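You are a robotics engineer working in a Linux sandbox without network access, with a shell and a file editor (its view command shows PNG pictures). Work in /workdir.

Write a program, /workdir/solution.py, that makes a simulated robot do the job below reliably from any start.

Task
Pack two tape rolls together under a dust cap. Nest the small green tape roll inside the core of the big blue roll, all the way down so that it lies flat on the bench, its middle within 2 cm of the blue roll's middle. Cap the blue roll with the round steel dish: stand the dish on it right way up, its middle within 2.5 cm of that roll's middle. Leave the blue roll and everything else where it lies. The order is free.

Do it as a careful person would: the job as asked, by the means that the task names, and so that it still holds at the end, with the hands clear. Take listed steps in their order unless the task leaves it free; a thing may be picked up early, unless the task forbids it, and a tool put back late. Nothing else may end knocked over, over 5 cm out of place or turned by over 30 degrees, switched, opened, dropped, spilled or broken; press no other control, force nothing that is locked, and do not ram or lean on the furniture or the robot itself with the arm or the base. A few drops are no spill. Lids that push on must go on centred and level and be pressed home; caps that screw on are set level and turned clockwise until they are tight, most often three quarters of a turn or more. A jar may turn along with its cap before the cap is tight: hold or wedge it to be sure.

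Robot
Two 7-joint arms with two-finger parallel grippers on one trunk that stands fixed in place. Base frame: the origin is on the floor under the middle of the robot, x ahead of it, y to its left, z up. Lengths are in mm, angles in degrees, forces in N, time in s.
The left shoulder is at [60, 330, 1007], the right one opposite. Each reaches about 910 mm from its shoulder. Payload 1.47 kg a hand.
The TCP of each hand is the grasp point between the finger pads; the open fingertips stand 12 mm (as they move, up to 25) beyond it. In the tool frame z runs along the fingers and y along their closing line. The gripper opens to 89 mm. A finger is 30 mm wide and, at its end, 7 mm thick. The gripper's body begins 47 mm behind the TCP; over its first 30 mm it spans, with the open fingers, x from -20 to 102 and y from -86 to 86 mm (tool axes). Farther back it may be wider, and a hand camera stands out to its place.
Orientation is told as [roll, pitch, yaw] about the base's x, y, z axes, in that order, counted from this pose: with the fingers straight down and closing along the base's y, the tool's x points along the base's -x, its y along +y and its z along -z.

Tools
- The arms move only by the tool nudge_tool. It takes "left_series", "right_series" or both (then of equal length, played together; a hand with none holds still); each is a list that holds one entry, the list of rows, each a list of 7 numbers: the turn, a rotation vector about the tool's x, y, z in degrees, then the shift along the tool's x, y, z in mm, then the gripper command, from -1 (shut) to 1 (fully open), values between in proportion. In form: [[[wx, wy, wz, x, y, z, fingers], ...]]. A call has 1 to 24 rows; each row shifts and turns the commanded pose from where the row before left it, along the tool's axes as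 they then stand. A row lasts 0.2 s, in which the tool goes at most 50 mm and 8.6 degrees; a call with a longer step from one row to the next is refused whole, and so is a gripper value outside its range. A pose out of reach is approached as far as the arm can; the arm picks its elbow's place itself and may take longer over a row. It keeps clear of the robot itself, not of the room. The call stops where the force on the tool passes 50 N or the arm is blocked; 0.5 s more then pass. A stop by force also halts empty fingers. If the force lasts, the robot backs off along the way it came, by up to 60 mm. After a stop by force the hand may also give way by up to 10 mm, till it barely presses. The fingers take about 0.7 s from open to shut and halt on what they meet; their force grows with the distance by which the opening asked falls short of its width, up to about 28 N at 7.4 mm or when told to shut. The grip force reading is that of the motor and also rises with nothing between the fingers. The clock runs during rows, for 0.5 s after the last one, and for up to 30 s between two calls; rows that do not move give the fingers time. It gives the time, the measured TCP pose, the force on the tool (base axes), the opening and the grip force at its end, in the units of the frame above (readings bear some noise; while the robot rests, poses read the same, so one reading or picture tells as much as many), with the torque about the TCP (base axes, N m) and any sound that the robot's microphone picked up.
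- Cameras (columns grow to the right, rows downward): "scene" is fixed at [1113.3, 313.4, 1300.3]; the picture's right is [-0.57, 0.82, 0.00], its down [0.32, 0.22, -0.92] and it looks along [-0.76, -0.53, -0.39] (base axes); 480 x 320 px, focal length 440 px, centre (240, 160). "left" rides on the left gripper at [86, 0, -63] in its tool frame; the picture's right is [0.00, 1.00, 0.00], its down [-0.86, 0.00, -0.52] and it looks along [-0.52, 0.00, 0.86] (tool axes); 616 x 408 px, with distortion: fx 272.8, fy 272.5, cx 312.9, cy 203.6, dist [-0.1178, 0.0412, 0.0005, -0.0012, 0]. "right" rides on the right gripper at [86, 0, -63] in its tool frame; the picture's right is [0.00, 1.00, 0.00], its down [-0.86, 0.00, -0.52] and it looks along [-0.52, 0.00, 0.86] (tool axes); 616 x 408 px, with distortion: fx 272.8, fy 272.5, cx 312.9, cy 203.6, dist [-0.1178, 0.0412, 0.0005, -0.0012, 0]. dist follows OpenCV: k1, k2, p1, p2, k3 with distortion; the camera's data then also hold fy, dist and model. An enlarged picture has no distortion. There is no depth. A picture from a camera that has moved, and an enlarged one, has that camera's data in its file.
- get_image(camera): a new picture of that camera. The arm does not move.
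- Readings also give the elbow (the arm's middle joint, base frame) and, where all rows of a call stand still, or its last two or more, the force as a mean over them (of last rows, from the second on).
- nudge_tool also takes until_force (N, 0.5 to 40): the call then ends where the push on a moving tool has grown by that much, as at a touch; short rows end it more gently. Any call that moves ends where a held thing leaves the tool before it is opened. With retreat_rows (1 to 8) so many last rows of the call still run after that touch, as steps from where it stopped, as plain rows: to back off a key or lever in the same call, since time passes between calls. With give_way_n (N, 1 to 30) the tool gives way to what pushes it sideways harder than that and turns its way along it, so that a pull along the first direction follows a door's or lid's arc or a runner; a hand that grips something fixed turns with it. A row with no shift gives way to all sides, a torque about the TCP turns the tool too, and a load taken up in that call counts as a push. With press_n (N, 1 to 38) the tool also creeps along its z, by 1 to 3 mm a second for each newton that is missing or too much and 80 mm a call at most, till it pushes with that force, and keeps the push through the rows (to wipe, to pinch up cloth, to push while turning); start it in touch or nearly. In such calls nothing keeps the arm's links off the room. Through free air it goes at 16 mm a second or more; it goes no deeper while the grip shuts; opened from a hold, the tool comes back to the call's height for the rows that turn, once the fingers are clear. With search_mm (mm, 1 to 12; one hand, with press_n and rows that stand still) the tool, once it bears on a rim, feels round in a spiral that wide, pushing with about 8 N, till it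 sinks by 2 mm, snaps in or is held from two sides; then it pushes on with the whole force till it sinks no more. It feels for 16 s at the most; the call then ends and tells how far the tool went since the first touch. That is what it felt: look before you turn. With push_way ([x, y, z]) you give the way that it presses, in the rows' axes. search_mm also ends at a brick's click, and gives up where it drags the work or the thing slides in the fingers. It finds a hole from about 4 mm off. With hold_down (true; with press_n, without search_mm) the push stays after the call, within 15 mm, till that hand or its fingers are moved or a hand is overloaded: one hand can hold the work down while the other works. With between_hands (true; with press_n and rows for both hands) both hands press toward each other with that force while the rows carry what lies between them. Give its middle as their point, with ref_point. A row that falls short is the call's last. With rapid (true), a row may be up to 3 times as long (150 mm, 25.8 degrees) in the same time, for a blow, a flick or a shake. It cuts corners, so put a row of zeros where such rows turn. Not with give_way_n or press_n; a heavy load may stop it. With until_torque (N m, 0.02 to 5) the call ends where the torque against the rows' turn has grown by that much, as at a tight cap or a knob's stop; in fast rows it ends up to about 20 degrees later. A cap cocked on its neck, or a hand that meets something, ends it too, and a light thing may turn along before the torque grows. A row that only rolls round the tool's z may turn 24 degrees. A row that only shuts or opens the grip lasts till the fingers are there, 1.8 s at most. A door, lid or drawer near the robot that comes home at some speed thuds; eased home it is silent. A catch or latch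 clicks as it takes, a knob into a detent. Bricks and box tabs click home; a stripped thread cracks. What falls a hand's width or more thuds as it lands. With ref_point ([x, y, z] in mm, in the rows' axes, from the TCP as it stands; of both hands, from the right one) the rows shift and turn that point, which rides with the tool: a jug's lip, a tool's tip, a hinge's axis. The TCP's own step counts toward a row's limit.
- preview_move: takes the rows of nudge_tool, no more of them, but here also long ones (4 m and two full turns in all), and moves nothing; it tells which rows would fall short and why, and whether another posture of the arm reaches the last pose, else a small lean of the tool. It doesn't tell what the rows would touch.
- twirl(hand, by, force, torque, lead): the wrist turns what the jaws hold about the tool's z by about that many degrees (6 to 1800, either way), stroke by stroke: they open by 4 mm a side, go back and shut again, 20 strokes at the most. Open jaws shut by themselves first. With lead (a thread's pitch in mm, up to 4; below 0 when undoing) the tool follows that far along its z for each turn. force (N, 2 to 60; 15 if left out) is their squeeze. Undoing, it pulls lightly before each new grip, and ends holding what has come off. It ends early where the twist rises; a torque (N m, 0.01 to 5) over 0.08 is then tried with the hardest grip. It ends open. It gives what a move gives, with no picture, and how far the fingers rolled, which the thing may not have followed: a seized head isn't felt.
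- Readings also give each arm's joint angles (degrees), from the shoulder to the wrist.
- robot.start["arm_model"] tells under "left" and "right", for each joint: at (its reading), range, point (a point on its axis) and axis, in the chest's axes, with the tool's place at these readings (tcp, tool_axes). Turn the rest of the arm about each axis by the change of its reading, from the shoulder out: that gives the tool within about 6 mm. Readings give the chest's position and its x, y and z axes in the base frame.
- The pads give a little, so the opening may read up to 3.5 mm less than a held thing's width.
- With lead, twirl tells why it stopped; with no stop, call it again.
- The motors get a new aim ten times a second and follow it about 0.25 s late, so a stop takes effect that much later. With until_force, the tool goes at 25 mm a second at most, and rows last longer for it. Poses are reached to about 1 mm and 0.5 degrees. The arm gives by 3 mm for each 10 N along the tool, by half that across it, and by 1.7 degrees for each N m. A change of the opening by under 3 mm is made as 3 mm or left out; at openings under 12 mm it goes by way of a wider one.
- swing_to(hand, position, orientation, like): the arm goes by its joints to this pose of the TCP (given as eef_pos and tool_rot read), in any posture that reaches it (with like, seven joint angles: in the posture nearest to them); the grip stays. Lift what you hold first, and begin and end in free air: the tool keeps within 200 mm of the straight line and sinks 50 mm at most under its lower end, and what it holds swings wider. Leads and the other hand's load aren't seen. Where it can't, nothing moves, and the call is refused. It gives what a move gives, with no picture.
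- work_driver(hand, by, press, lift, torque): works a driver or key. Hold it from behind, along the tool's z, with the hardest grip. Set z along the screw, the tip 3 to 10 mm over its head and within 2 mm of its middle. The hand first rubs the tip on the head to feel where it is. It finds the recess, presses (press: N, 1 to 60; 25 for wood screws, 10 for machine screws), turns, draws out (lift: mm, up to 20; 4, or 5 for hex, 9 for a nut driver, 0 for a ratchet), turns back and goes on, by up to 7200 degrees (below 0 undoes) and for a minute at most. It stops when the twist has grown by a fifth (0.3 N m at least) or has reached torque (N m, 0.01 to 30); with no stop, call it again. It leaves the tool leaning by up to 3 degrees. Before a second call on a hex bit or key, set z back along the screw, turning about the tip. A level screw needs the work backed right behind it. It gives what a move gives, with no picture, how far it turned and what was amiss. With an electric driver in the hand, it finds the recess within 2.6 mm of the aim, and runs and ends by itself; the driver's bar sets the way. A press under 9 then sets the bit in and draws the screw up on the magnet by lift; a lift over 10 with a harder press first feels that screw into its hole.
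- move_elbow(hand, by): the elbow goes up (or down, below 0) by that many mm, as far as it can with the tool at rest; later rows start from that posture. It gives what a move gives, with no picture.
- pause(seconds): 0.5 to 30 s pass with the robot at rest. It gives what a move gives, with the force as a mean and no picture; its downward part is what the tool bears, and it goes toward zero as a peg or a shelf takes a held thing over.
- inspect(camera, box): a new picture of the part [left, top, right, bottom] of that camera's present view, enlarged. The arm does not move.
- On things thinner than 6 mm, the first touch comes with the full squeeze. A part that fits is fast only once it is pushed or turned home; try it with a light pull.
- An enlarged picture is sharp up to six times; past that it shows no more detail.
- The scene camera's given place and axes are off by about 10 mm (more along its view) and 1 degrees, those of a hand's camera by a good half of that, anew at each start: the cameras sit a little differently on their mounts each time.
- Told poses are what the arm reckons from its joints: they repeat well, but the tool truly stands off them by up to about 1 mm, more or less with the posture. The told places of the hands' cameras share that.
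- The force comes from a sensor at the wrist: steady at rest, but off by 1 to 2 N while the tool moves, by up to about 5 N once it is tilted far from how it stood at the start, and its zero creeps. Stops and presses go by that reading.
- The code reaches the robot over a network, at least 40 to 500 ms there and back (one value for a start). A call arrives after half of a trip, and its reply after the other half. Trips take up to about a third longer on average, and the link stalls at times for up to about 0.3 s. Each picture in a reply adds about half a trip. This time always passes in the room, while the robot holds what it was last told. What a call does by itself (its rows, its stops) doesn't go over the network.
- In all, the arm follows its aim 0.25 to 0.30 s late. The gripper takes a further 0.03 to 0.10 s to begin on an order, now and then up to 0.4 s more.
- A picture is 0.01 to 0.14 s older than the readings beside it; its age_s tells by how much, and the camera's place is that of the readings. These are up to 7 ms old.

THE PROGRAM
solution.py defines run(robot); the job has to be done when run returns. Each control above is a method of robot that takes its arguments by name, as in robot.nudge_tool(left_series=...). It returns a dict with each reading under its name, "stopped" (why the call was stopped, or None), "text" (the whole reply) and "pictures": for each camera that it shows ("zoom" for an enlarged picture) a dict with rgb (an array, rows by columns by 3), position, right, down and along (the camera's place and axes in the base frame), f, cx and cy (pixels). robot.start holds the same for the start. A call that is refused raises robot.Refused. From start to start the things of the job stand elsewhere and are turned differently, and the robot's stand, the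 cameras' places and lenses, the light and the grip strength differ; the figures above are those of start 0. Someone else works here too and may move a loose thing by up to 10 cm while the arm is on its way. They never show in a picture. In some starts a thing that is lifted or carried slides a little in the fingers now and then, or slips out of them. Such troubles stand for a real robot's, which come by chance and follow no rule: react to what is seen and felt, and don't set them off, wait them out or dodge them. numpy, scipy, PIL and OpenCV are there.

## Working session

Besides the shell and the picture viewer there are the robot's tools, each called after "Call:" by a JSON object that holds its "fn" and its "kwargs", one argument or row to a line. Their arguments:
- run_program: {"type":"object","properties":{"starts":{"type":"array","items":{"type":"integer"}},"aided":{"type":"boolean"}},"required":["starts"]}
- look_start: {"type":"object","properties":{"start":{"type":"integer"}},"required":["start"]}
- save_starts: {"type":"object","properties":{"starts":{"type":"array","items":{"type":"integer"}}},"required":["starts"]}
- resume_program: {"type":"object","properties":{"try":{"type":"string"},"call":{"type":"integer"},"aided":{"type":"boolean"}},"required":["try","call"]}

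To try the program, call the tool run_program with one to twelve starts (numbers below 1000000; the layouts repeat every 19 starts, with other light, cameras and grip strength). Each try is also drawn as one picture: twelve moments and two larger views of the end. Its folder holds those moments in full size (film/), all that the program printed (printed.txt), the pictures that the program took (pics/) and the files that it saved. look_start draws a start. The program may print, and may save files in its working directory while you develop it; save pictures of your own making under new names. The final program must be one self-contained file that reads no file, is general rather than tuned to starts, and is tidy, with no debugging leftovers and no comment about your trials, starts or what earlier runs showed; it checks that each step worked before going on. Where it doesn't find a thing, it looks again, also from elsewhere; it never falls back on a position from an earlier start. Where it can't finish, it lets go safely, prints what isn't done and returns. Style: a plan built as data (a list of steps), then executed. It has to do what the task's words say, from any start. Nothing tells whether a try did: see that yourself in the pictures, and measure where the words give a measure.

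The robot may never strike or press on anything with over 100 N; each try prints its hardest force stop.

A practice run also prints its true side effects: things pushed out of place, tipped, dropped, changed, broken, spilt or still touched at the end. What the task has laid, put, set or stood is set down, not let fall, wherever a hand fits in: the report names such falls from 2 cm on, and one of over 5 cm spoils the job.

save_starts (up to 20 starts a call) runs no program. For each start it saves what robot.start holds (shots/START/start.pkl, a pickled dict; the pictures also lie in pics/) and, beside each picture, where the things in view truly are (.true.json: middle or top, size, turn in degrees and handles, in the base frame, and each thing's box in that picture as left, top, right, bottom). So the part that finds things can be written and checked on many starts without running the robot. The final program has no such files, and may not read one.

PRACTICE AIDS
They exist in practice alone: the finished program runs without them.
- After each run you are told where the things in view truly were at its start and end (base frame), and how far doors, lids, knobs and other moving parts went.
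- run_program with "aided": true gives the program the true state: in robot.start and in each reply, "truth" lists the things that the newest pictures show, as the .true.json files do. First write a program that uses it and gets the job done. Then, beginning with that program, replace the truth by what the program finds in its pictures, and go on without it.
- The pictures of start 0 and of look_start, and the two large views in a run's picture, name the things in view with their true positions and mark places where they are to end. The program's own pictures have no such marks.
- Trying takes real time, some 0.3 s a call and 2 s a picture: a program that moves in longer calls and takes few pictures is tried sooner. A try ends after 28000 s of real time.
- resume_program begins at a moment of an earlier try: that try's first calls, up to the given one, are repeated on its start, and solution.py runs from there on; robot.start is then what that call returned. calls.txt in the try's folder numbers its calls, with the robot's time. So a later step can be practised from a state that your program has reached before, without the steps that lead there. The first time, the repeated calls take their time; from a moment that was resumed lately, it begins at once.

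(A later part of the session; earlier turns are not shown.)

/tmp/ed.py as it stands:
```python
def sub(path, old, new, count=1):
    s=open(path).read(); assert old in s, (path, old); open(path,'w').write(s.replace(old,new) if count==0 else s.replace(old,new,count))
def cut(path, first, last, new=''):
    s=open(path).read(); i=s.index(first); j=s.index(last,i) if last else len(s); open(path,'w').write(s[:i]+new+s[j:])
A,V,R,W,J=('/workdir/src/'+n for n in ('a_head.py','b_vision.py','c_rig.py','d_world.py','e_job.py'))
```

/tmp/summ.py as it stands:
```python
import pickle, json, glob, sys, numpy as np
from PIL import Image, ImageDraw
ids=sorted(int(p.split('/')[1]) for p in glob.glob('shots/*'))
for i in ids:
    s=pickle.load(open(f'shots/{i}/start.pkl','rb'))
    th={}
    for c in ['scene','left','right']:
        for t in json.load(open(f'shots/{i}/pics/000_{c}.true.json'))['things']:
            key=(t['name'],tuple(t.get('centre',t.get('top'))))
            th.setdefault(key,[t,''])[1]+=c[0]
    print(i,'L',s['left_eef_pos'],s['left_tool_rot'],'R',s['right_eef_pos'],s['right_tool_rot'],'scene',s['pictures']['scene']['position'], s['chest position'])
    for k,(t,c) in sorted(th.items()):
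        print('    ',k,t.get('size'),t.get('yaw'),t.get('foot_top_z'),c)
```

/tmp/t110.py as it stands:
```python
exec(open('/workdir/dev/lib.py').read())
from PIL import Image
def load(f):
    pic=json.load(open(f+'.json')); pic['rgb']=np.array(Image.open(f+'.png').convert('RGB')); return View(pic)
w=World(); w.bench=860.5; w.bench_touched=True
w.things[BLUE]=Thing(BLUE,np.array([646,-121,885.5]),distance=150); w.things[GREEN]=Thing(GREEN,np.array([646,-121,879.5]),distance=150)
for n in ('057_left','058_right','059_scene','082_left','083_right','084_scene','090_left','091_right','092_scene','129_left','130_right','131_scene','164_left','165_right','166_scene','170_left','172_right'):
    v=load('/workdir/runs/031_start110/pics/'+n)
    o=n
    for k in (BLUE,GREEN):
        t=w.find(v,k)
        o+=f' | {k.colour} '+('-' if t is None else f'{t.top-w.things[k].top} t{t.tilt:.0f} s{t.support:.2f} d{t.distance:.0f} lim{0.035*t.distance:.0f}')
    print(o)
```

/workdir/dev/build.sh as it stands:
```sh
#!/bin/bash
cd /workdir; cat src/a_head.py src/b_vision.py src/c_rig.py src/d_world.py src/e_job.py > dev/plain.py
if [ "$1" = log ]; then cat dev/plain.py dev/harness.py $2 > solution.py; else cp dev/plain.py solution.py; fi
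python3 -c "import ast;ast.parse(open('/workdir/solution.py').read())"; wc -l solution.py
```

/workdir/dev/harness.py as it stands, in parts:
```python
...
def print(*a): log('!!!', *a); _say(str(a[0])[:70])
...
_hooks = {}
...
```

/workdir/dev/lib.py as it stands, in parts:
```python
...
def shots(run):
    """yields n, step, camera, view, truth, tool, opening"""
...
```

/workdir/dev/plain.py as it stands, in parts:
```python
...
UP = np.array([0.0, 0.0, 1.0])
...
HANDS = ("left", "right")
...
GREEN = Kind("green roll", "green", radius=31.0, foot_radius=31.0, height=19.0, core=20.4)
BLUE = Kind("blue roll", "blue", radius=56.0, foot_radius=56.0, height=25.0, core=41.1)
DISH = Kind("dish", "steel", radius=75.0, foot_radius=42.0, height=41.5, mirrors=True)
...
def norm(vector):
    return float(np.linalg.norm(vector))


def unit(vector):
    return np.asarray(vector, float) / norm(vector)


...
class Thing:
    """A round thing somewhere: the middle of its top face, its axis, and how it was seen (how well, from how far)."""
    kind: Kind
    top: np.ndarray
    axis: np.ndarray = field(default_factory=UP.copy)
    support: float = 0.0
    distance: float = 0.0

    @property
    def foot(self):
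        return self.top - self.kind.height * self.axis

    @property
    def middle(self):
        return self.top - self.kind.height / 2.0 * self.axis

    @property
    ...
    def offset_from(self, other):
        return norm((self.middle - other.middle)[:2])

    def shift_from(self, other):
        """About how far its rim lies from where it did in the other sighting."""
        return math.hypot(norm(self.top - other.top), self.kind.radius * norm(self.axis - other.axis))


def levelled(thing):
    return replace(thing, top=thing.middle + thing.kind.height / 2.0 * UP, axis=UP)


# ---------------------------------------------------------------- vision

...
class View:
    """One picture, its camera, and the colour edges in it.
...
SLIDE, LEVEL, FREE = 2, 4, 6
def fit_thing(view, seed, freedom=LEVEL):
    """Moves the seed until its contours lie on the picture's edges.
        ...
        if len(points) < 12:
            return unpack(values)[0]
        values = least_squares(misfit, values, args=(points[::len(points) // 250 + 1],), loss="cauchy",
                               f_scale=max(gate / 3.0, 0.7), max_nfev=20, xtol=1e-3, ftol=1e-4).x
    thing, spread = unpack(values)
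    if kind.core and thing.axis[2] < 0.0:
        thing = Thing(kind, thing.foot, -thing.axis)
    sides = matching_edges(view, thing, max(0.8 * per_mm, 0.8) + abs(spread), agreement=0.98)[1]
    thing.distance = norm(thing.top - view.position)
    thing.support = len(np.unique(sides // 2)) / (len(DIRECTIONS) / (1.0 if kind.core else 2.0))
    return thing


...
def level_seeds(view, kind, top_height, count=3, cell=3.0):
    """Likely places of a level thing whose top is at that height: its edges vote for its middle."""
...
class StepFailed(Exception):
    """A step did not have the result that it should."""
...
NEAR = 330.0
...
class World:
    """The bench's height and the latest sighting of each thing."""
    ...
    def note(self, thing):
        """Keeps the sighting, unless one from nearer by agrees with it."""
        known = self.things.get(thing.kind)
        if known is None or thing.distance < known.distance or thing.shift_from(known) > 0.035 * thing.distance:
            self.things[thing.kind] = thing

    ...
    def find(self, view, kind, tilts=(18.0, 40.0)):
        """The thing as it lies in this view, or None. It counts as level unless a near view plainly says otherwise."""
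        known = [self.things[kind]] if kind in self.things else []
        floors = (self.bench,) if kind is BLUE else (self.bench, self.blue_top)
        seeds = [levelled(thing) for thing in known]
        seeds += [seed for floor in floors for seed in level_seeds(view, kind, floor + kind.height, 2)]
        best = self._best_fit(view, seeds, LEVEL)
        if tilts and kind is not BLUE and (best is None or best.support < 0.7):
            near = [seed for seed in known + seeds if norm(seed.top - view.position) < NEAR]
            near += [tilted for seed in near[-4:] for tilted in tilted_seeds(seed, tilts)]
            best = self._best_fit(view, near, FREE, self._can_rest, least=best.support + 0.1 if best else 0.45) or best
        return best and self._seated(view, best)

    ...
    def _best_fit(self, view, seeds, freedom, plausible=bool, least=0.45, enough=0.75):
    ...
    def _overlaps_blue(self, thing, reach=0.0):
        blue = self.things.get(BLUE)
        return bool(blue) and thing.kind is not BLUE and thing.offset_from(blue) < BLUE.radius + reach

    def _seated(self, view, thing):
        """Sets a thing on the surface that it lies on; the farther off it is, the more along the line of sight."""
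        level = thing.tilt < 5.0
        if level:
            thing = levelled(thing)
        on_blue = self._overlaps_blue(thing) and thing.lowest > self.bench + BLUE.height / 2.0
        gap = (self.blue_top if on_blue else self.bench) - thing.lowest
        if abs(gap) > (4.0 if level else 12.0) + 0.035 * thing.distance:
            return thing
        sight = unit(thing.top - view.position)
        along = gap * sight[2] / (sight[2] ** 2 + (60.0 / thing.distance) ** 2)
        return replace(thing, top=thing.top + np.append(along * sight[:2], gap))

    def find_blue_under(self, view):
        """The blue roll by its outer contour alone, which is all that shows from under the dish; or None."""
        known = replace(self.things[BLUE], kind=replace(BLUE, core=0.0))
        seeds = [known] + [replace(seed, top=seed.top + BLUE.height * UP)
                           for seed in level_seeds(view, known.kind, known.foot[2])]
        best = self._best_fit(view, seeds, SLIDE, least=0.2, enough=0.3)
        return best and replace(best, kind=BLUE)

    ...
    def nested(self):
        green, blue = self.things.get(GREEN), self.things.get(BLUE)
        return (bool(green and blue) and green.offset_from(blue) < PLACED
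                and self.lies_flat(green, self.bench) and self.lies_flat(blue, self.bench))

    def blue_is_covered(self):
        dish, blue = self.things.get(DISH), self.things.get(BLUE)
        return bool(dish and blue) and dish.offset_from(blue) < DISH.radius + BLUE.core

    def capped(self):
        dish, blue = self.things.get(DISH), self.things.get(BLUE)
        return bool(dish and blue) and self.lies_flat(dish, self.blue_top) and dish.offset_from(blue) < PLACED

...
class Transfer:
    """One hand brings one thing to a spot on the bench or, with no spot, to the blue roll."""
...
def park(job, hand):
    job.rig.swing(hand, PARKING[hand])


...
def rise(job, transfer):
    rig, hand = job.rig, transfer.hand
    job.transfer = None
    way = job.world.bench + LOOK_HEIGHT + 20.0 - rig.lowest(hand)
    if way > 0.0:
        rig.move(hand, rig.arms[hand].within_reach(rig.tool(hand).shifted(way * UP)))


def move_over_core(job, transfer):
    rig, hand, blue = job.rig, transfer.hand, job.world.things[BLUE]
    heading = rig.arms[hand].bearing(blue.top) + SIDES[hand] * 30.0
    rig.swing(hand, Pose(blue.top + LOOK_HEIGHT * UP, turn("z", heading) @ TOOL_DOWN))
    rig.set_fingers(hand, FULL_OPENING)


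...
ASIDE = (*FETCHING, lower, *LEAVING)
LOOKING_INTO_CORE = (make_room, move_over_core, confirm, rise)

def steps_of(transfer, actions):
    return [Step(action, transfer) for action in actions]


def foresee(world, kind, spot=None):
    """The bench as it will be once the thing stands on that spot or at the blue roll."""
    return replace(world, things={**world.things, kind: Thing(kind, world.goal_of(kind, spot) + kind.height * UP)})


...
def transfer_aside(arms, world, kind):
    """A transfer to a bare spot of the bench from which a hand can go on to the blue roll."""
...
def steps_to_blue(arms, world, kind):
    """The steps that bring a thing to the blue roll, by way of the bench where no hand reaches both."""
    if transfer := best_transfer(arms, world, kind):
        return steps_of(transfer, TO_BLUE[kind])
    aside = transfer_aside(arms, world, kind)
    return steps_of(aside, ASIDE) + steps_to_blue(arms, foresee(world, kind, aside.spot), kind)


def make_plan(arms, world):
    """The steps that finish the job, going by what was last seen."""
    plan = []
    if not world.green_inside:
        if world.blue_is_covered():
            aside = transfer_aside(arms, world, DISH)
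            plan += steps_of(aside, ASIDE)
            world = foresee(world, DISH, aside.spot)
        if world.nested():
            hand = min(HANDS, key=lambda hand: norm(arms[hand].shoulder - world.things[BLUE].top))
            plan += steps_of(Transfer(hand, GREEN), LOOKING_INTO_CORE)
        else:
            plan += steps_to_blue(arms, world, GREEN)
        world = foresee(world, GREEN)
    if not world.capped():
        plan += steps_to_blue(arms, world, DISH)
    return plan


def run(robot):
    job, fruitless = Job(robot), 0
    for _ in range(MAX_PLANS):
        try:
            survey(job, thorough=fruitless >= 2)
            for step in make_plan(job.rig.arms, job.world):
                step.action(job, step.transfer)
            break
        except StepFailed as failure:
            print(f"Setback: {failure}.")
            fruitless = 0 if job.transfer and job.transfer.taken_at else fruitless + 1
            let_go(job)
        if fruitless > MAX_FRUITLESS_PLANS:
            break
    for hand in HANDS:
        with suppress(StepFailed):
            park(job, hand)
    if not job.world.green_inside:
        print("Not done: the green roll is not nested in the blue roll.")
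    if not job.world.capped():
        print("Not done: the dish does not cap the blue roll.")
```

View /workdir/runs/031_start114/film.png

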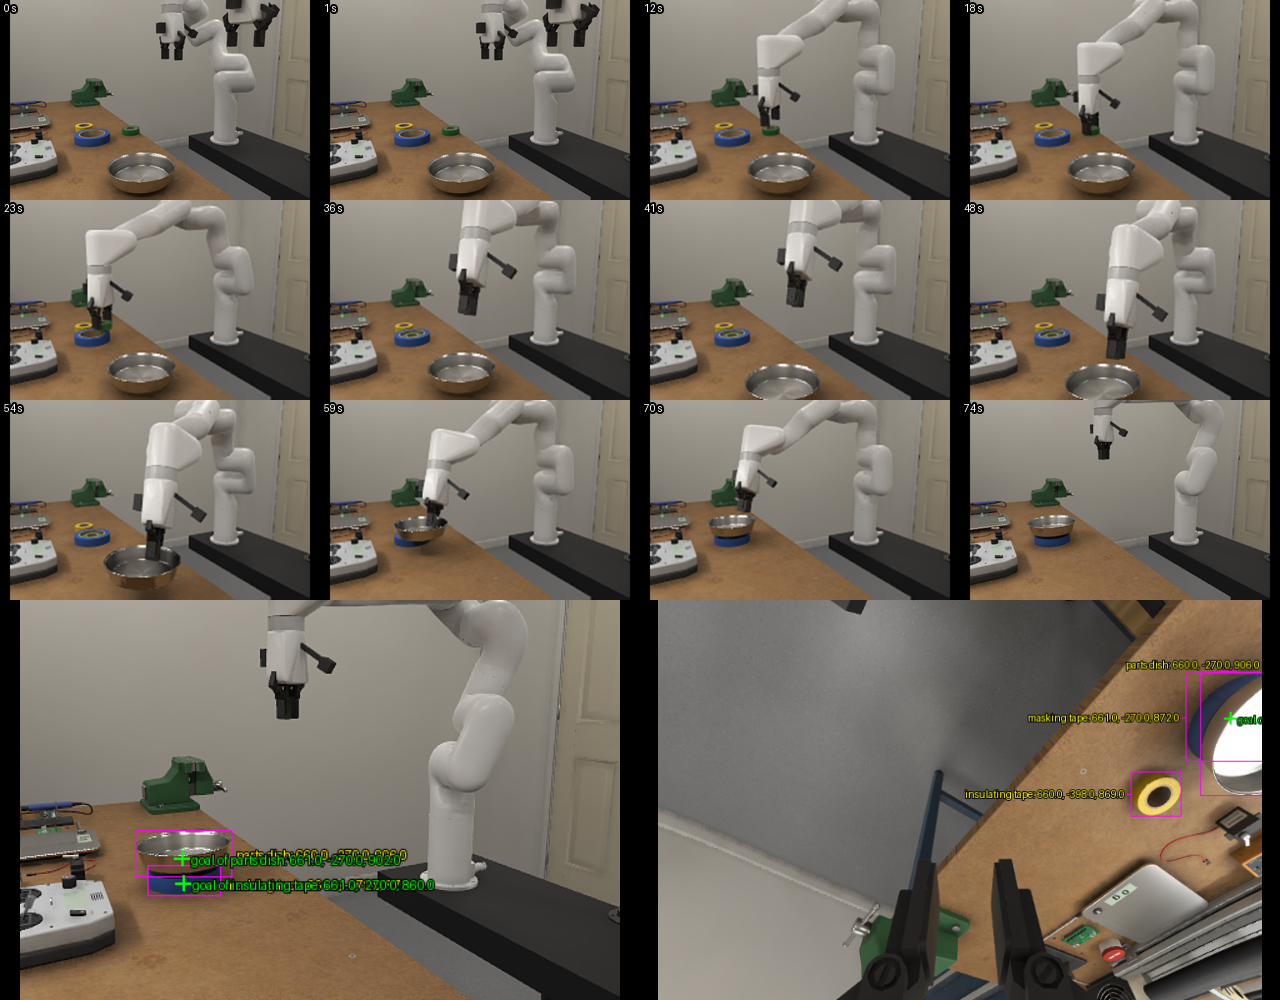

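```bash
cd /workdir; cp -r src dev/src_v1; cat > /tmp/e3.py <<'E'
exec(open('/tmp/ed.py').read())
sub(A,'''    """A round thing somewhere: the middle of its top face, its axis, and how it was seen (how well, from how far)."""''',
'''    """A round thing somewhere: the middle of its top face and its axis.

    If it was seen there, support tells how well, and sight is the way from the camera to it.
    """''')
sub(A,'''    distance: float = 0.0

''','''    sight: np.ndarray = field(default_factory=lambda: np.zeros(3))

    @property
    def distance(self):
        return norm(self.sight)

''')
sub(A,'''        return math.hypot(norm(self.top - other.top), self.kind.radius * norm(self.axis - other.axis))
''','''        return math.hypot(norm(self.top - other.top), self.kind.radius * norm(self.axis - other.axis))

    def bears_out(self, other):
        """Whether this sighting agrees with the other one; it tells less along its line of sight than across."""
        along = (other.top - self.top) @ self.sight / self.distance ** 2
        across = replace(self, top=self.top + along * self.sight).shift_from(other) / self.distance
        return abs(along) < 0.08 and across < 0.035
''')
sub(V,'''    thing.distance = norm(thing.top - view.position)
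''','''    thing.sight = thing.top - view.position
''')
sub(W,'''        if known is None or thing.distance < known.distance or thing.shift_from(known) > 0.035 * thing.distance:
''','''        if not (known and known.support and known.distance < thing.distance and thing.bears_out(known)):
''')
sub(W,'''        return best and self._seated(view, best)''','''        return best and self._seated(best)''')
sub(W,'''    def _seated(self, view, thing):''','''    def _seated(self, thing):''')
sub(W,'''        sight = unit(thing.top - view.position)
''','''        sight = unit(thing.sight)
''')
sub(J,'def move_over_core(job, transfer):','def move_over_blue(job, transfer):')
sub(J,'LOOKING_INTO_CORE = (make_room, move_over_core, confirm, rise)','LOOKING_CLOSELY = (make_room, move_over_blue, confirm, rise)')
cut(J,'def make_plan(arms, world):','def run(robot):','''def steps_to_check(arms, world, kind):
    """The steps that take a close look at a thing that seems to be in its place already."""
    hand = min(HANDS, key=lambda hand: norm(arms[hand].shoulder - world.things[BLUE].top))
    return steps_of(Transfer(hand, kind), LOOKING_CLOSELY)


def make_plan(arms, world):
    """The steps that finish the job, going by what was last seen."""
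    plan = []
    if not world.green_inside:
        if world.blue_is_covered():
            aside = transfer_aside(arms, world, DISH)
            plan += steps_of(aside, ASIDE)
            world = foresee(world, DISH, aside.spot)
        plan += steps_to_check(arms, world, GREEN) if world.nested() else steps_to_blue(arms, world, GREEN)
        world = foresee(world, GREEN)
    plan += steps_to_check(arms, world, DISH) if world.capped() else steps_to_blue(arms, world, DISH)
    return plan


''')
E
python3 /tmp/e3.py; grep -n "distance" src/*.py | grep -v "pose_gap\|Signed" | cut -c1-170
sed -i 's/,distance=150)/,support=.8,sight=np.array([0,0,-150.]))/g; s/lim{0.035\*t.distance:.0f}/agrees {t.bears_out(w.things[k])}/' /tmp/t110.py; python3 /tmp/t110.py | grep scene
cat > dev/t9.py <<'E'
exec(open('/workdir/dev/lib.py').read())
from multiprocessing import Pool
def one(run):
    out=[]
    for n,step,h,mk,T,tool,op in shots(run):
        if BLUE not in T or DISH not in T or norm((T[DISH][0]-T[BLUE][0])[:2])>116: continue
        v=mk(); w=World(); w.bench=860.5
        w.things[BLUE]=Thing(BLUE,T[BLUE][0]+12.5*UP); f=w.find_blue_under(v)
        if f: out.append((run[-11:],n,step,h,round(norm((f.middle-T[BLUE][0])[:2])),round(f.support,2),round(f.distance)))
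    return out
runs=[r for r in sorted(sum([glob.glob(f'/workdir/runs/{a}_start*') for a in sys.argv[1:]],[])) if glob.glob(r+'/pics.pkl')]
with Pool(2) as p: res=sum(p.map(one,runs),[])
print(len(res),[r for r in res if r[4]>4+0.03*r[6]])
E
OMP_NUM_THREADS=1 python3 dev/t9.py 019 020 021 023 024 025 026 028
```

```text
src/a_head.py:115:    def distance(self):
src/a_head.py:151:        along = (other.top - self.top) @ self.sight / self.distance ** 2
src/a_head.py:152:        across = replace(self, top=self.top + along * self.sight).shift_from(other) / self.distance
src/c_rig.py:88:        for distance in [*range(0, 400, 20), -40, -80]:
src/c_rig.py:89:            if self.posture(pose.shifted(distance * back)):
src/c_rig.py:90:                return pose.shifted(distance * back)
src/c_rig.py:155:            count = max(math.ceil(1.5 * max(distance / (0.2 * speed), angle / 8.0)), 2)
src/c_rig.py:162:            if distance < 2.5 and angle < 1.5:
src/c_rig.py:164:        if distance > 8.0 or angle > 4.0:
src/c_rig.py:165:            raise StepFailed(f"the {hand} hand fell short by {distance:.0f} mm and {angle:.0f} degrees")
src/d_world.py:27:        if not (known and known.support and known.distance < thing.distance and thing.bears_out(known)):
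src/d_world.py:43:                self.note(max(found, key=lambda thing: thing.support - thing.distance / 600.0))
src/d_world.py:47:                self.green_inside = self.nested() and self.things[GREEN].distance < NEAR
src/d_world.py:57:        """A roll's size in a picture tells its distance, and so the height of the bench under it."""
src/d_world.py:130:        if abs(gap) > (4.0 if level else 12.0) + 0.035 * thing.distance:
src/d_world.py:133:        along = gap * sight[2] / (sight[2] ** 2 + (60.0 / thing.distance) ** 2)
src/d_world.py:323:        return 3.0 * sum(distance < 60.0 and angle < 25.0 for distance, angle in gaps)
059_scene | blue [ 3.1 -1.2  0. ] t0 s1.00 d626 agrees True | green [29.8 -8.3 25. ] t0 s0.76 d614 agrees True
084_scene | blue [ 3.1 -1.2  0. ] t0 s1.00 d626 agrees True | green [29.7 -8.2 25. ] t0 s0.76 d615 agrees True
092_scene | blue [ 3.1 -1.3  0. ] t0 s1.00 d626 agrees True | green [29.7 -8.3 25. ] t0 s0.76 d615 agrees True
131_scene | blue [6.8 0.8 0. ] t0 s0.89 d623 agrees True | green [29.7 -8.4 25. ] t0 s0.76 d618 agrees True
166_scene | blue [6.8 0.5 0. ] t0 s1.00 d624 agrees True | green [29.8 -8.2 25. ] t0 s0.76 d615 agrees True
257 [('026_start46', 182, 'survey', 'right', 885, 0.22, 721)]
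```

```bash
cd /workdir; cat > /tmp/e4.py <<'E'
exec(open('/tmp/ed.py').read())
sub(W,'''        best = self._best_fit(view, seeds, SLIDE, least=0.2, enough=0.3)
''','''        best = self._best_fit(view, seeds, SLIDE, lambda blue: blue.offset_from(known) < 130.0, least=0.2, enough=0.3)
''')
sub(W,'''    def blue_is_covered(self):''','''    def seems_nested(self):
        """From far off, a roll that lies on the blue one cannot be told from one inside it."""
        green = self.things[GREEN]
        return self.nested() or (green.distance > NEAR and self._overlaps_blue(green))

    def blue_is_covered(self):''')
sub(J,"if world.nested() else steps_to_blue","if world.seems_nested() else steps_to_blue")
E
python3 /tmp/e4.py; awk 'length>120{print FILENAME":"FNR": "length}' src/*.py; OMP_NUM_THREADS=1 python3 dev/t9.py 026
python3 - <<'E'
exec(open('/workdir/dev/lib.py').read())
from PIL import Image
f='/workdir/runs/031_start114/pics/037_right'
pic=json.load(open(f+'.json')); pic['rgb']=np.array(Image.open(f+'.png').convert('RGB')); v=View(pic)
w=World(); w.bench=860
b=w._best_fit(v,[s for h in (873,885,897) for s in level_seeds(v,BLUE,h,2)],LEVEL,least=0.3); print(b.top,b.support)
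for dz in (0,):
    g=fit_thing(v,Thing(GREEN,b.foot+19*UP),FREE); print(g.offset_from(b),g.foot[2]-b.foot[2],g.tilt,g.support)
E
cat > dev/exp.py <<'E'

_confirm = confirm; _seen = set()
def _doubt(job, t):
    if t.kind not in _seen and t.spot is None:
        _seen.add(t.kind); job.world.green_inside = t.kind is DISH
        for h in HANDS: pass
        rise(job, t); park(job, t.hand)
        raise StepFailed('TEST no confirmation')
    return _confirm(job, t)
_doubt.__name__ = 'confirm'
_hooks['confirm'] = _doubt
E
dev/build.sh log dev/exp.py
```

```text
116 []
[ 664.6 -273.2  892.6] 1.0
8.651407033416861 -7.2614798836433465 8.28233967679547 0.5833333333333334
1450 solution.py
```

View /workdir/runs/031_start114/pics/037_right.png

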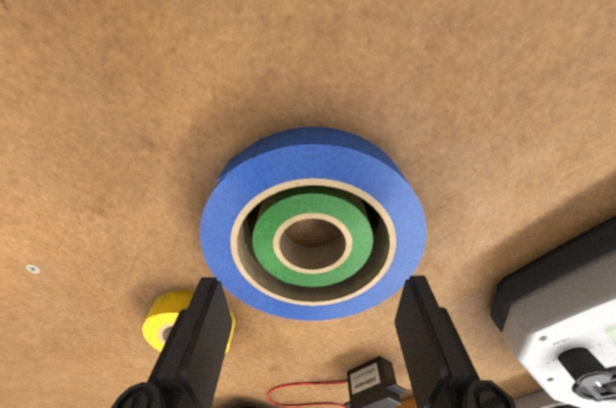

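Call:
{"fn": "run_program", "kwargs": {
  "starts": [110,113,118],
  "aided": true
}}

```text
start 110: the program ran to its end; ended at 116 s after 100 calls; force stops 0; side effects: none; picture: runs/032_start110/film.png
truly, at the start (base frame, mm): insulating tape middle [532.0, -217.0, 869.0], turned -138.0 degrees; bench front top [570.0, 125.0, 860.0], turned -90.0 degrees; parts dish middle [594.0, 157.0, 881.0], turned 16.0 degrees; masking tape middle [646.0, -121.0, 872.0], turned -90.0 degrees; insulating tape middle [610.0, -306.0, 869.0], turned -90.0 degrees; aileron trim knob middle [782.0, -255.0, 910.0], turned to -0.0 degrees (shut -90.0, open 90.0); transmitter switch middle [779.0, -145.0, 905.0], turned to -12.0 degrees (shut -12.0, open 12.0)
truly, at the end (base frame, mm): bench front top [570.0, 125.0, 860.0], turned -90.0 degrees; parts dish middle [647.0, -122.0, 906.0], turned 17.0 degrees; masking tape middle [645.0, -121.0, 872.0], turned -90.0 degrees; insulating tape middle [610.0, -306.0, 869.0], turned -90.0 degrees
truly, parts that move: aileron trim knob turns from -90 (shut) to 90 (open) degrees: -0 at the start, -0 to -0 on the way, -0 at the end; transmitter switch turns from -12 (shut) to 12 (open) degrees: -12 at the start, -12 to -12 on the way, -12 at the end; flap lever turns from -25 (shut) to 25 (open) degrees: -25 at the start, -25 to -25 on the way, -25 at the end; aileron stick turns from 0 (shut) to 25 (open) degrees: 0 at the start, 0 to 0 on the way, 0 at the end; servo horn turns from -62 (shut) to 62 (open) degrees: 20 at the start, 20 to 20 on the way, 20 at the end; tester switch turns from -12 (shut) to 12 (open) degrees: -12 at the start, -12 to -12 on the way, -12 at the end; tester knob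 turns from -120 (shut) to 120 (open) degrees: -0 at the start, -0 to -0 on the way, -0 at the end
Setback: TEST no confirmation.
Setback: the dish has slid in the fingers.
Setback: TEST no confirmation.

start 113: the program ran to its end; ended at 155 s after 126 calls; force stops 0; side effects: none; picture: runs/032_start113/film.png
truly, at the start (base frame, mm): insulating tape middle [593.0, -457.0, 869.0], turned -57.0 degrees; parts dish middle [649.0, 166.0, 881.0], turned 115.0 degrees; masking tape middle [685.0, -5.0, 872.0], turned -90.0 degrees; vice screw bar middle [425.0, -880.0, 906.0], turned to 0.0 degrees (shut 0.0, open -200.0); vice jaw middle [499.0, -880.0, 930.0], slid to 0.0 (shut 0.0, open 80.0)
truly, at the end (base frame, mm): bench front top [620.0, 175.0, 860.0], turned -90.0 degrees; parts dish middle [684.0, -7.0, 906.0], turned 115.0 degrees; masking tape middle [685.0, -8.0, 872.0], turned -90.0 degrees; insulating tape middle [660.0, -363.0, 869.0], turned -90.0 degrees
truly, parts that move: vice screw bar turns from 0 (shut) to -200 (open) degrees: 0 at the start, 0 to 0 on the way, 0 at the end; vice jaw slides from 0 (shut) to 80 (open) mm: 0 at the start, 0 to 0 on the way, 0 at the end; servo horn turns from -62 (shut) to 62 (open) degrees: 20 at the start, 20 to 20 on the way, 20 at the end; bench scale tare button slides from 0 (shut) to 2 (open) mm: -0 at the start, -0 to -0 on the way, -0 at the end; aileron trim knob turns from -90 (shut) to 90 (open) degrees: -0 at the start, -0 to -0 on the way, -0 at the end; tester knob turns from -120 (shut) to 120 (open) degrees: -0 at the start, -0 to -0 on the way, -0 at the end; tester switch turns from -12 (shut) to 12 (open) degrees: -12 at the start, -12 to -12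 on the way, -12 at the end; aileron stick turns from 0 (shut) to 25 (open) degrees: 0 at the start, 0 to 0 on the way, 0 at the end
Setback: the green roll has been moved.
Setback: TEST no confirmation.
Setback: TEST no confirmation.

start 118: the program ran to its end; ended at 123 s after 98 calls; force stops 0; side effects: none; picture: runs/032_start118/film.png
truly, at the start (base frame, mm): insulating tape middle [437.0, 7.0, 869.0], turned -72.0 degrees; bench front top [520.0, 225.0, 860.0], turned -90.0 degrees; parts dish middle [553.0, 615.0, 881.0], turned -16.0 degrees; masking tape middle [447.0, 185.0, 872.0], turned -90.0 degrees; insulating tape middle [560.0, -68.0, 869.0], turned -90.0 degrees; transmitter switch middle [729.0, -45.0, 905.0], turned to -12.0 degrees (shut -12.0, open 12.0); aileron trim knob middle [732.0, -155.0, 910.0], turned to -0.0 degrees (shut -90.0, open 90.0); flap lever middle [779.0, -54.0, 922.0], turned to -25.0 degrees (shut -25.0, open 25.0); radio transmitter middle [786.0, -100.0, 885.0], turned -90.0 degrees; aileron stick middle [792.0, -146.0, 925.0], turned to 0.0 degrees (shut 0.0, open 25.0); battery plug middle [716.0, 426.0, 894.0], turned -90.0 degrees; flight battery middle [716.0, 462.0, 876.0], turned -90.0 degrees; servo horn middle [719.0, -312.0, 901.0], turned to 20.0 degrees (shut -62.0, open 62.0); black test servo middle [715.0, -300.0, 879.0], turned -90.0 degrees; long black supply lead middle [754.0, 470.0, 863.0]; long red supply lead middle [756.0, 465.0, 863.0]
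truly, at the end (base frame, mm): bench front top [520.0, 225.0, 860.0], turned -90.0 degrees; parts dish middle [445.0, 186.0, 906.0], turned -61.0 degrees; masking tape middle [447.0, 185.0, 872.0], turned -90.0 degrees; vice jaw middle [399.0, -830.0, 930.0], slid to 0.0 (shut 0.0, open 80.0); bench scale tare button middle [689.0, -570.0, 879.0], slid to -0.0 (shut 0.0, open 2.0); battery plug middle [716.0, 426.0, 894.0], turned -90.0 degrees; vice screw bar middle [325.0, -830.0, 906.0], turned to 0.0 degrees (shut 0.0, open -200.0); flight battery middle [716.0, 462.0, 876.0], turned -90.0 degrees; test servo lead middle [714.0, -382.0, 861.0]; servo horn middle [719.0, -312.0, 901.0], turned to 20.0 degrees (shut -62.0, open 62.0); flux brush middle [688.0, -665.0, 864.0], turned 90.0 degrees
truly, parts that move: transmitter switch turns from -12 (shut) to 12 (open) degrees: -12 at the start, -12 to -12 on the way, -12 at the end; aileron trim knob turns from -90 (shut) to 90 (open) degrees: -0 at the start, -0 to -0 on the way, -0 at the end; flap lever turns from -25 (shut) to 25 (open) degrees: -25 at the start, -25 to -25 on the way, -25 at the end; aileron stick turns from 0 (shut) to 25 (open) degrees: 0 at the start, 0 to 0 on the way, 0 at the end; servo horn turns from -62 (shut) to 62 (open) degrees: 20 at the start, 20 to 20 on the way, 20 at the end; tweezers prong turns from 0 (shut) to 5 (open) degrees: -0 at the start, -0 to -0 on the way, -0 at the end; vice jaw slides from 0 (shut) to 80 (open) mm: 0 at the start, 0 to 0 on the way, 0 at the end; vice screw bar turns from 0 (shut) to -200 (open) degrees: 0 at the start, 0 to 0 on the way, 0 at the end
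Setback: TEST no confirmation.
Setback: TEST no confirmation.
```

```bash
cd /workdir; python3 dev/summ.py 032; for r in runs/032_start113 runs/032_start118; do grep -A22 "TEST no" $r/out.txt | grep -v "nudge\|pic\|swing" | grep -A1 "survey\|confirm\|move_over" | cut -c1-150; done
```

```text
 110 g 2mm z869 s 2mm z906 bmove 1 F4 rg b61.8 >59.9 gdrop14 !Setback: TEST no confirmation. rd b59.9 !Setback: the dish has slid in the fi ld b59.9 slow0 !Setback: TEST no confirmation.
 113 g 6mm z869 s 1mm z906 bmove 3 F3 rg b60.6 !Setback: the green roll has been mov rg b61.0 >60.4 gdrop17 !Setback: TEST no confirmation. rd b60.4 slow0 !Setback: TEST no confirmation.
 118 g 2mm z869 s 2mm z906 bmove 0 F3 rg b61.2 >60.4 gdrop17 !Setback: TEST no confirmation. ld b60.4 slow0 !Setback: TEST no confirmation.
!!! Setback: TEST no confirmation.
> let_go
--
> survey
--
!!! Setback: TEST no confirmation.
> let_go
--
> survey
!!! Setback: TEST no confirmation.
> let_go
--
> survey
   = cpu 2.6 bench 860.4 | s [-1.4 -3.2  0.1] t0 s0.97 | b [0.  0.9 0.9] t0 s0.67 | g [ 1.1 -0.9  0.9] t0 s0.75
--
> move_over_blue left green roll
   = cpu 0.0 bench 860.4 | s [-1.4 -3.2  0.1] t0 s0.97 | b [0.  0.9 0.9] t0 s0.67 | g [ 1.1 -0.9  0.9] t0 s0.75
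> confirm left green roll
   = cpu 0.1 bench 860.4 | s [-1.4 -3.2  0.1] t0 s0.97 | b [ 0.2 -0.4  0.9] t0 s1.00 | g [-0.2 -0.9  0.9] t0 s0.82
--
!!! Setback: TEST no confirmation.
> let_go
--
> survey
```

```bash
cd /workdir; for r in runs/032_start113 runs/032_start118; do awk '/TEST no/{f=1} f' $r/out.txt | grep -v "nudge\|pic\|swing" | grep -A1 "> survey\|> confirm\|> move_over" | grep -v "^--" | paste - - | cut -c1-170; echo; done; tail -12 runs/032_start113/out.txt | cut -c1-170
```

```text
> survey	   = cpu 2.7 bench 860.4 | s [0.  1.2 0.1] t0 s1.00 | b [-0.1  4.3  0.9] t0 s0.68 | g [0.3 2.5 0.9] t0 s0.76
> move_over_blue right green roll	   = cpu 0.0 bench 860.4 | s [0.  1.2 0.1] t0 s1.00 | b [-0.1  4.3  0.9] t0 s0.68 | g [0.3 2.5 0.9] t0 s0.76
> confirm right green roll	   = cpu 0.1 bench 860.4 | s [0.  1.2 0.1] t0 s1.00 | b [-2.3  2.8  0.9] t0 s1.00 | g [-1.6  2.7  0.9] t0 s0.81
> confirm right dish	   = cpu 0.0 bench 860.4 | s [-0.5  1.4  0.2] t1 s0.00 | b [-0.7  2.4  0.9] t0 s0.33 | g [-1.6  2.7  0.9] t0 s0.81
> survey	   = cpu 2.8 bench 860.4 | s [-0.1  0.4  0.1] t0 s0.89 | b [-0.7  2.4  0.9] t0 s0.33 | g [-1.6  2.7  0.9] t0 s0.81
> move_over_blue right dish	   = cpu 0.0 bench 860.4 | s [-0.1  0.4  0.1] t0 s0.89 | b [-0.7  2.4  0.9] t0 s0.33 | g [-1.6  2.7  0.9] t0 s0.81
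> confirm right dish	   = cpu 0.1 bench 860.4 | s [-1.5  1.8  0.1] t0 s0.83 | b [-0.7  2.4  0.9] t0 s0.33 | g [-1.6  2.7  0.9] t0 s0.81

> survey	   = cpu 2.6 bench 860.4 | s [-1.4 -3.2  0.1] t0 s0.97 | b [0.  0.9 0.9] t0 s0.67 | g [ 1.1 -0.9  0.9] t0 s0.75
> move_over_blue left green roll	   = cpu 0.0 bench 860.4 | s [-1.4 -3.2  0.1] t0 s0.97 | b [0.  0.9 0.9] t0 s0.67 | g [ 1.1 -0.9  0.9] t0 s0.75
> confirm left green roll	   = cpu 0.1 bench 860.4 | s [-1.4 -3.2  0.1] t0 s0.97 | b [ 0.2 -0.4  0.9] t0 s1.00 | g [-0.2 -0.9  0.9] t0 s0.82
> confirm left dish	   = cpu 0.0 bench 860.4 | s [ 2.2 -1.6 -0.8] t1 s0.00 | b [ 1.  -1.4  0.9] t0 s0.36 | g [-0.2 -0.9  0.9] t0 s0.82
> survey	   = cpu 7.0 bench 860.4 | s [ 1.1 -1.9  0.1] t0 s0.75 | b [ 1.  -1.4  0.9] t0 s0.36 | g [-0.2 -0.9  0.9] t0 s0.82
> move_over_blue left dish	   = cpu 0.0 bench 860.4 | s [ 1.1 -1.9  0.1] t0 s0.75 | b [ 1.  -1.4  0.9] t0 s0.36 | g [-0.2 -0.9  0.9] t0 s0.82
> confirm left dish	   = cpu 0.1 bench 860.4 | s [ 0.7 -1.   0.1] t0 s0.81 | b [ 1.  -1.4  0.9] t0 s0.36 | g [-0.2 -0.9  0.9] t0 s0.82

   = cpu 0.0 bench 860.4 | s [-0.1  0.4  0.1] t0 s0.89 | b [-0.7  2.4  0.9] t0 s0.33 | g [-1.6  2.7  0.9] t0 s0.81
> move_over_blue right dish
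   122 swing t 148.4 r [630.0, -33.6, 1015.0] [0, 0, -2] F [0.0, 0.0, 0.5] o 24.0 0.0 s[684,-7,906] b[685,-8,872] g[684,-2,869] 
   123 nudge t 150.8 r [630.7, -32.9, 1015.7] [0, 0, -2] F [0.2, 0.0, 0.1] o 88.9 0.1 s[684,-7,906] b[685,-8,872] g[684,-2,869] 
   = cpu 0.0 bench 860.4 | s [-0.1  0.4  0.1] t0 s0.89 | b [-0.7  2.4  0.9] t0 s0.33 | g [-1.6  2.7  0.9] t0 s0.81
> confirm right dish
   124 pic right
   = cpu 0.1 bench 860.4 | s [-1.5  1.8  0.1] t0 s0.83 | b [-0.7  2.4  0.9] t0 s0.33 | g [-1.6  2.7  0.9] t0 s0.81
> rise right dish
   125 nudge t 152.0 r [631.4, -33.0, 1021.9] [0, 0, -2] F [0.1, 0.0, 0.0] o 88.9 0.0 s[684,-7,906] b[685,-8,872] g[684,-2,869] 
   = cpu 0.0 bench 860.4 | s [-1.5  1.8  0.1] t0 s0.83 | b [-0.7  2.4  0.9] t0 s0.33 | g [-1.6  2.7  0.9] t0 s0.81
   126 swing t 154.7 r [381.0, -479.7, 1130.0] [0, 0, -55] F [0.2, -0.2, -0.2] o 88.9 0.0 s[684,-7,906] b[685,-8,872] g[684,-2,869] 
```

```bash
cd /workdir; dev/build.sh; grep -c "harness\|TEST\|pickle\|open(" solution.py; md5sum solution.py
```

```text
1384 solution.py
0
0abcace036cb6401da3e8305eceab479  solution.py
```

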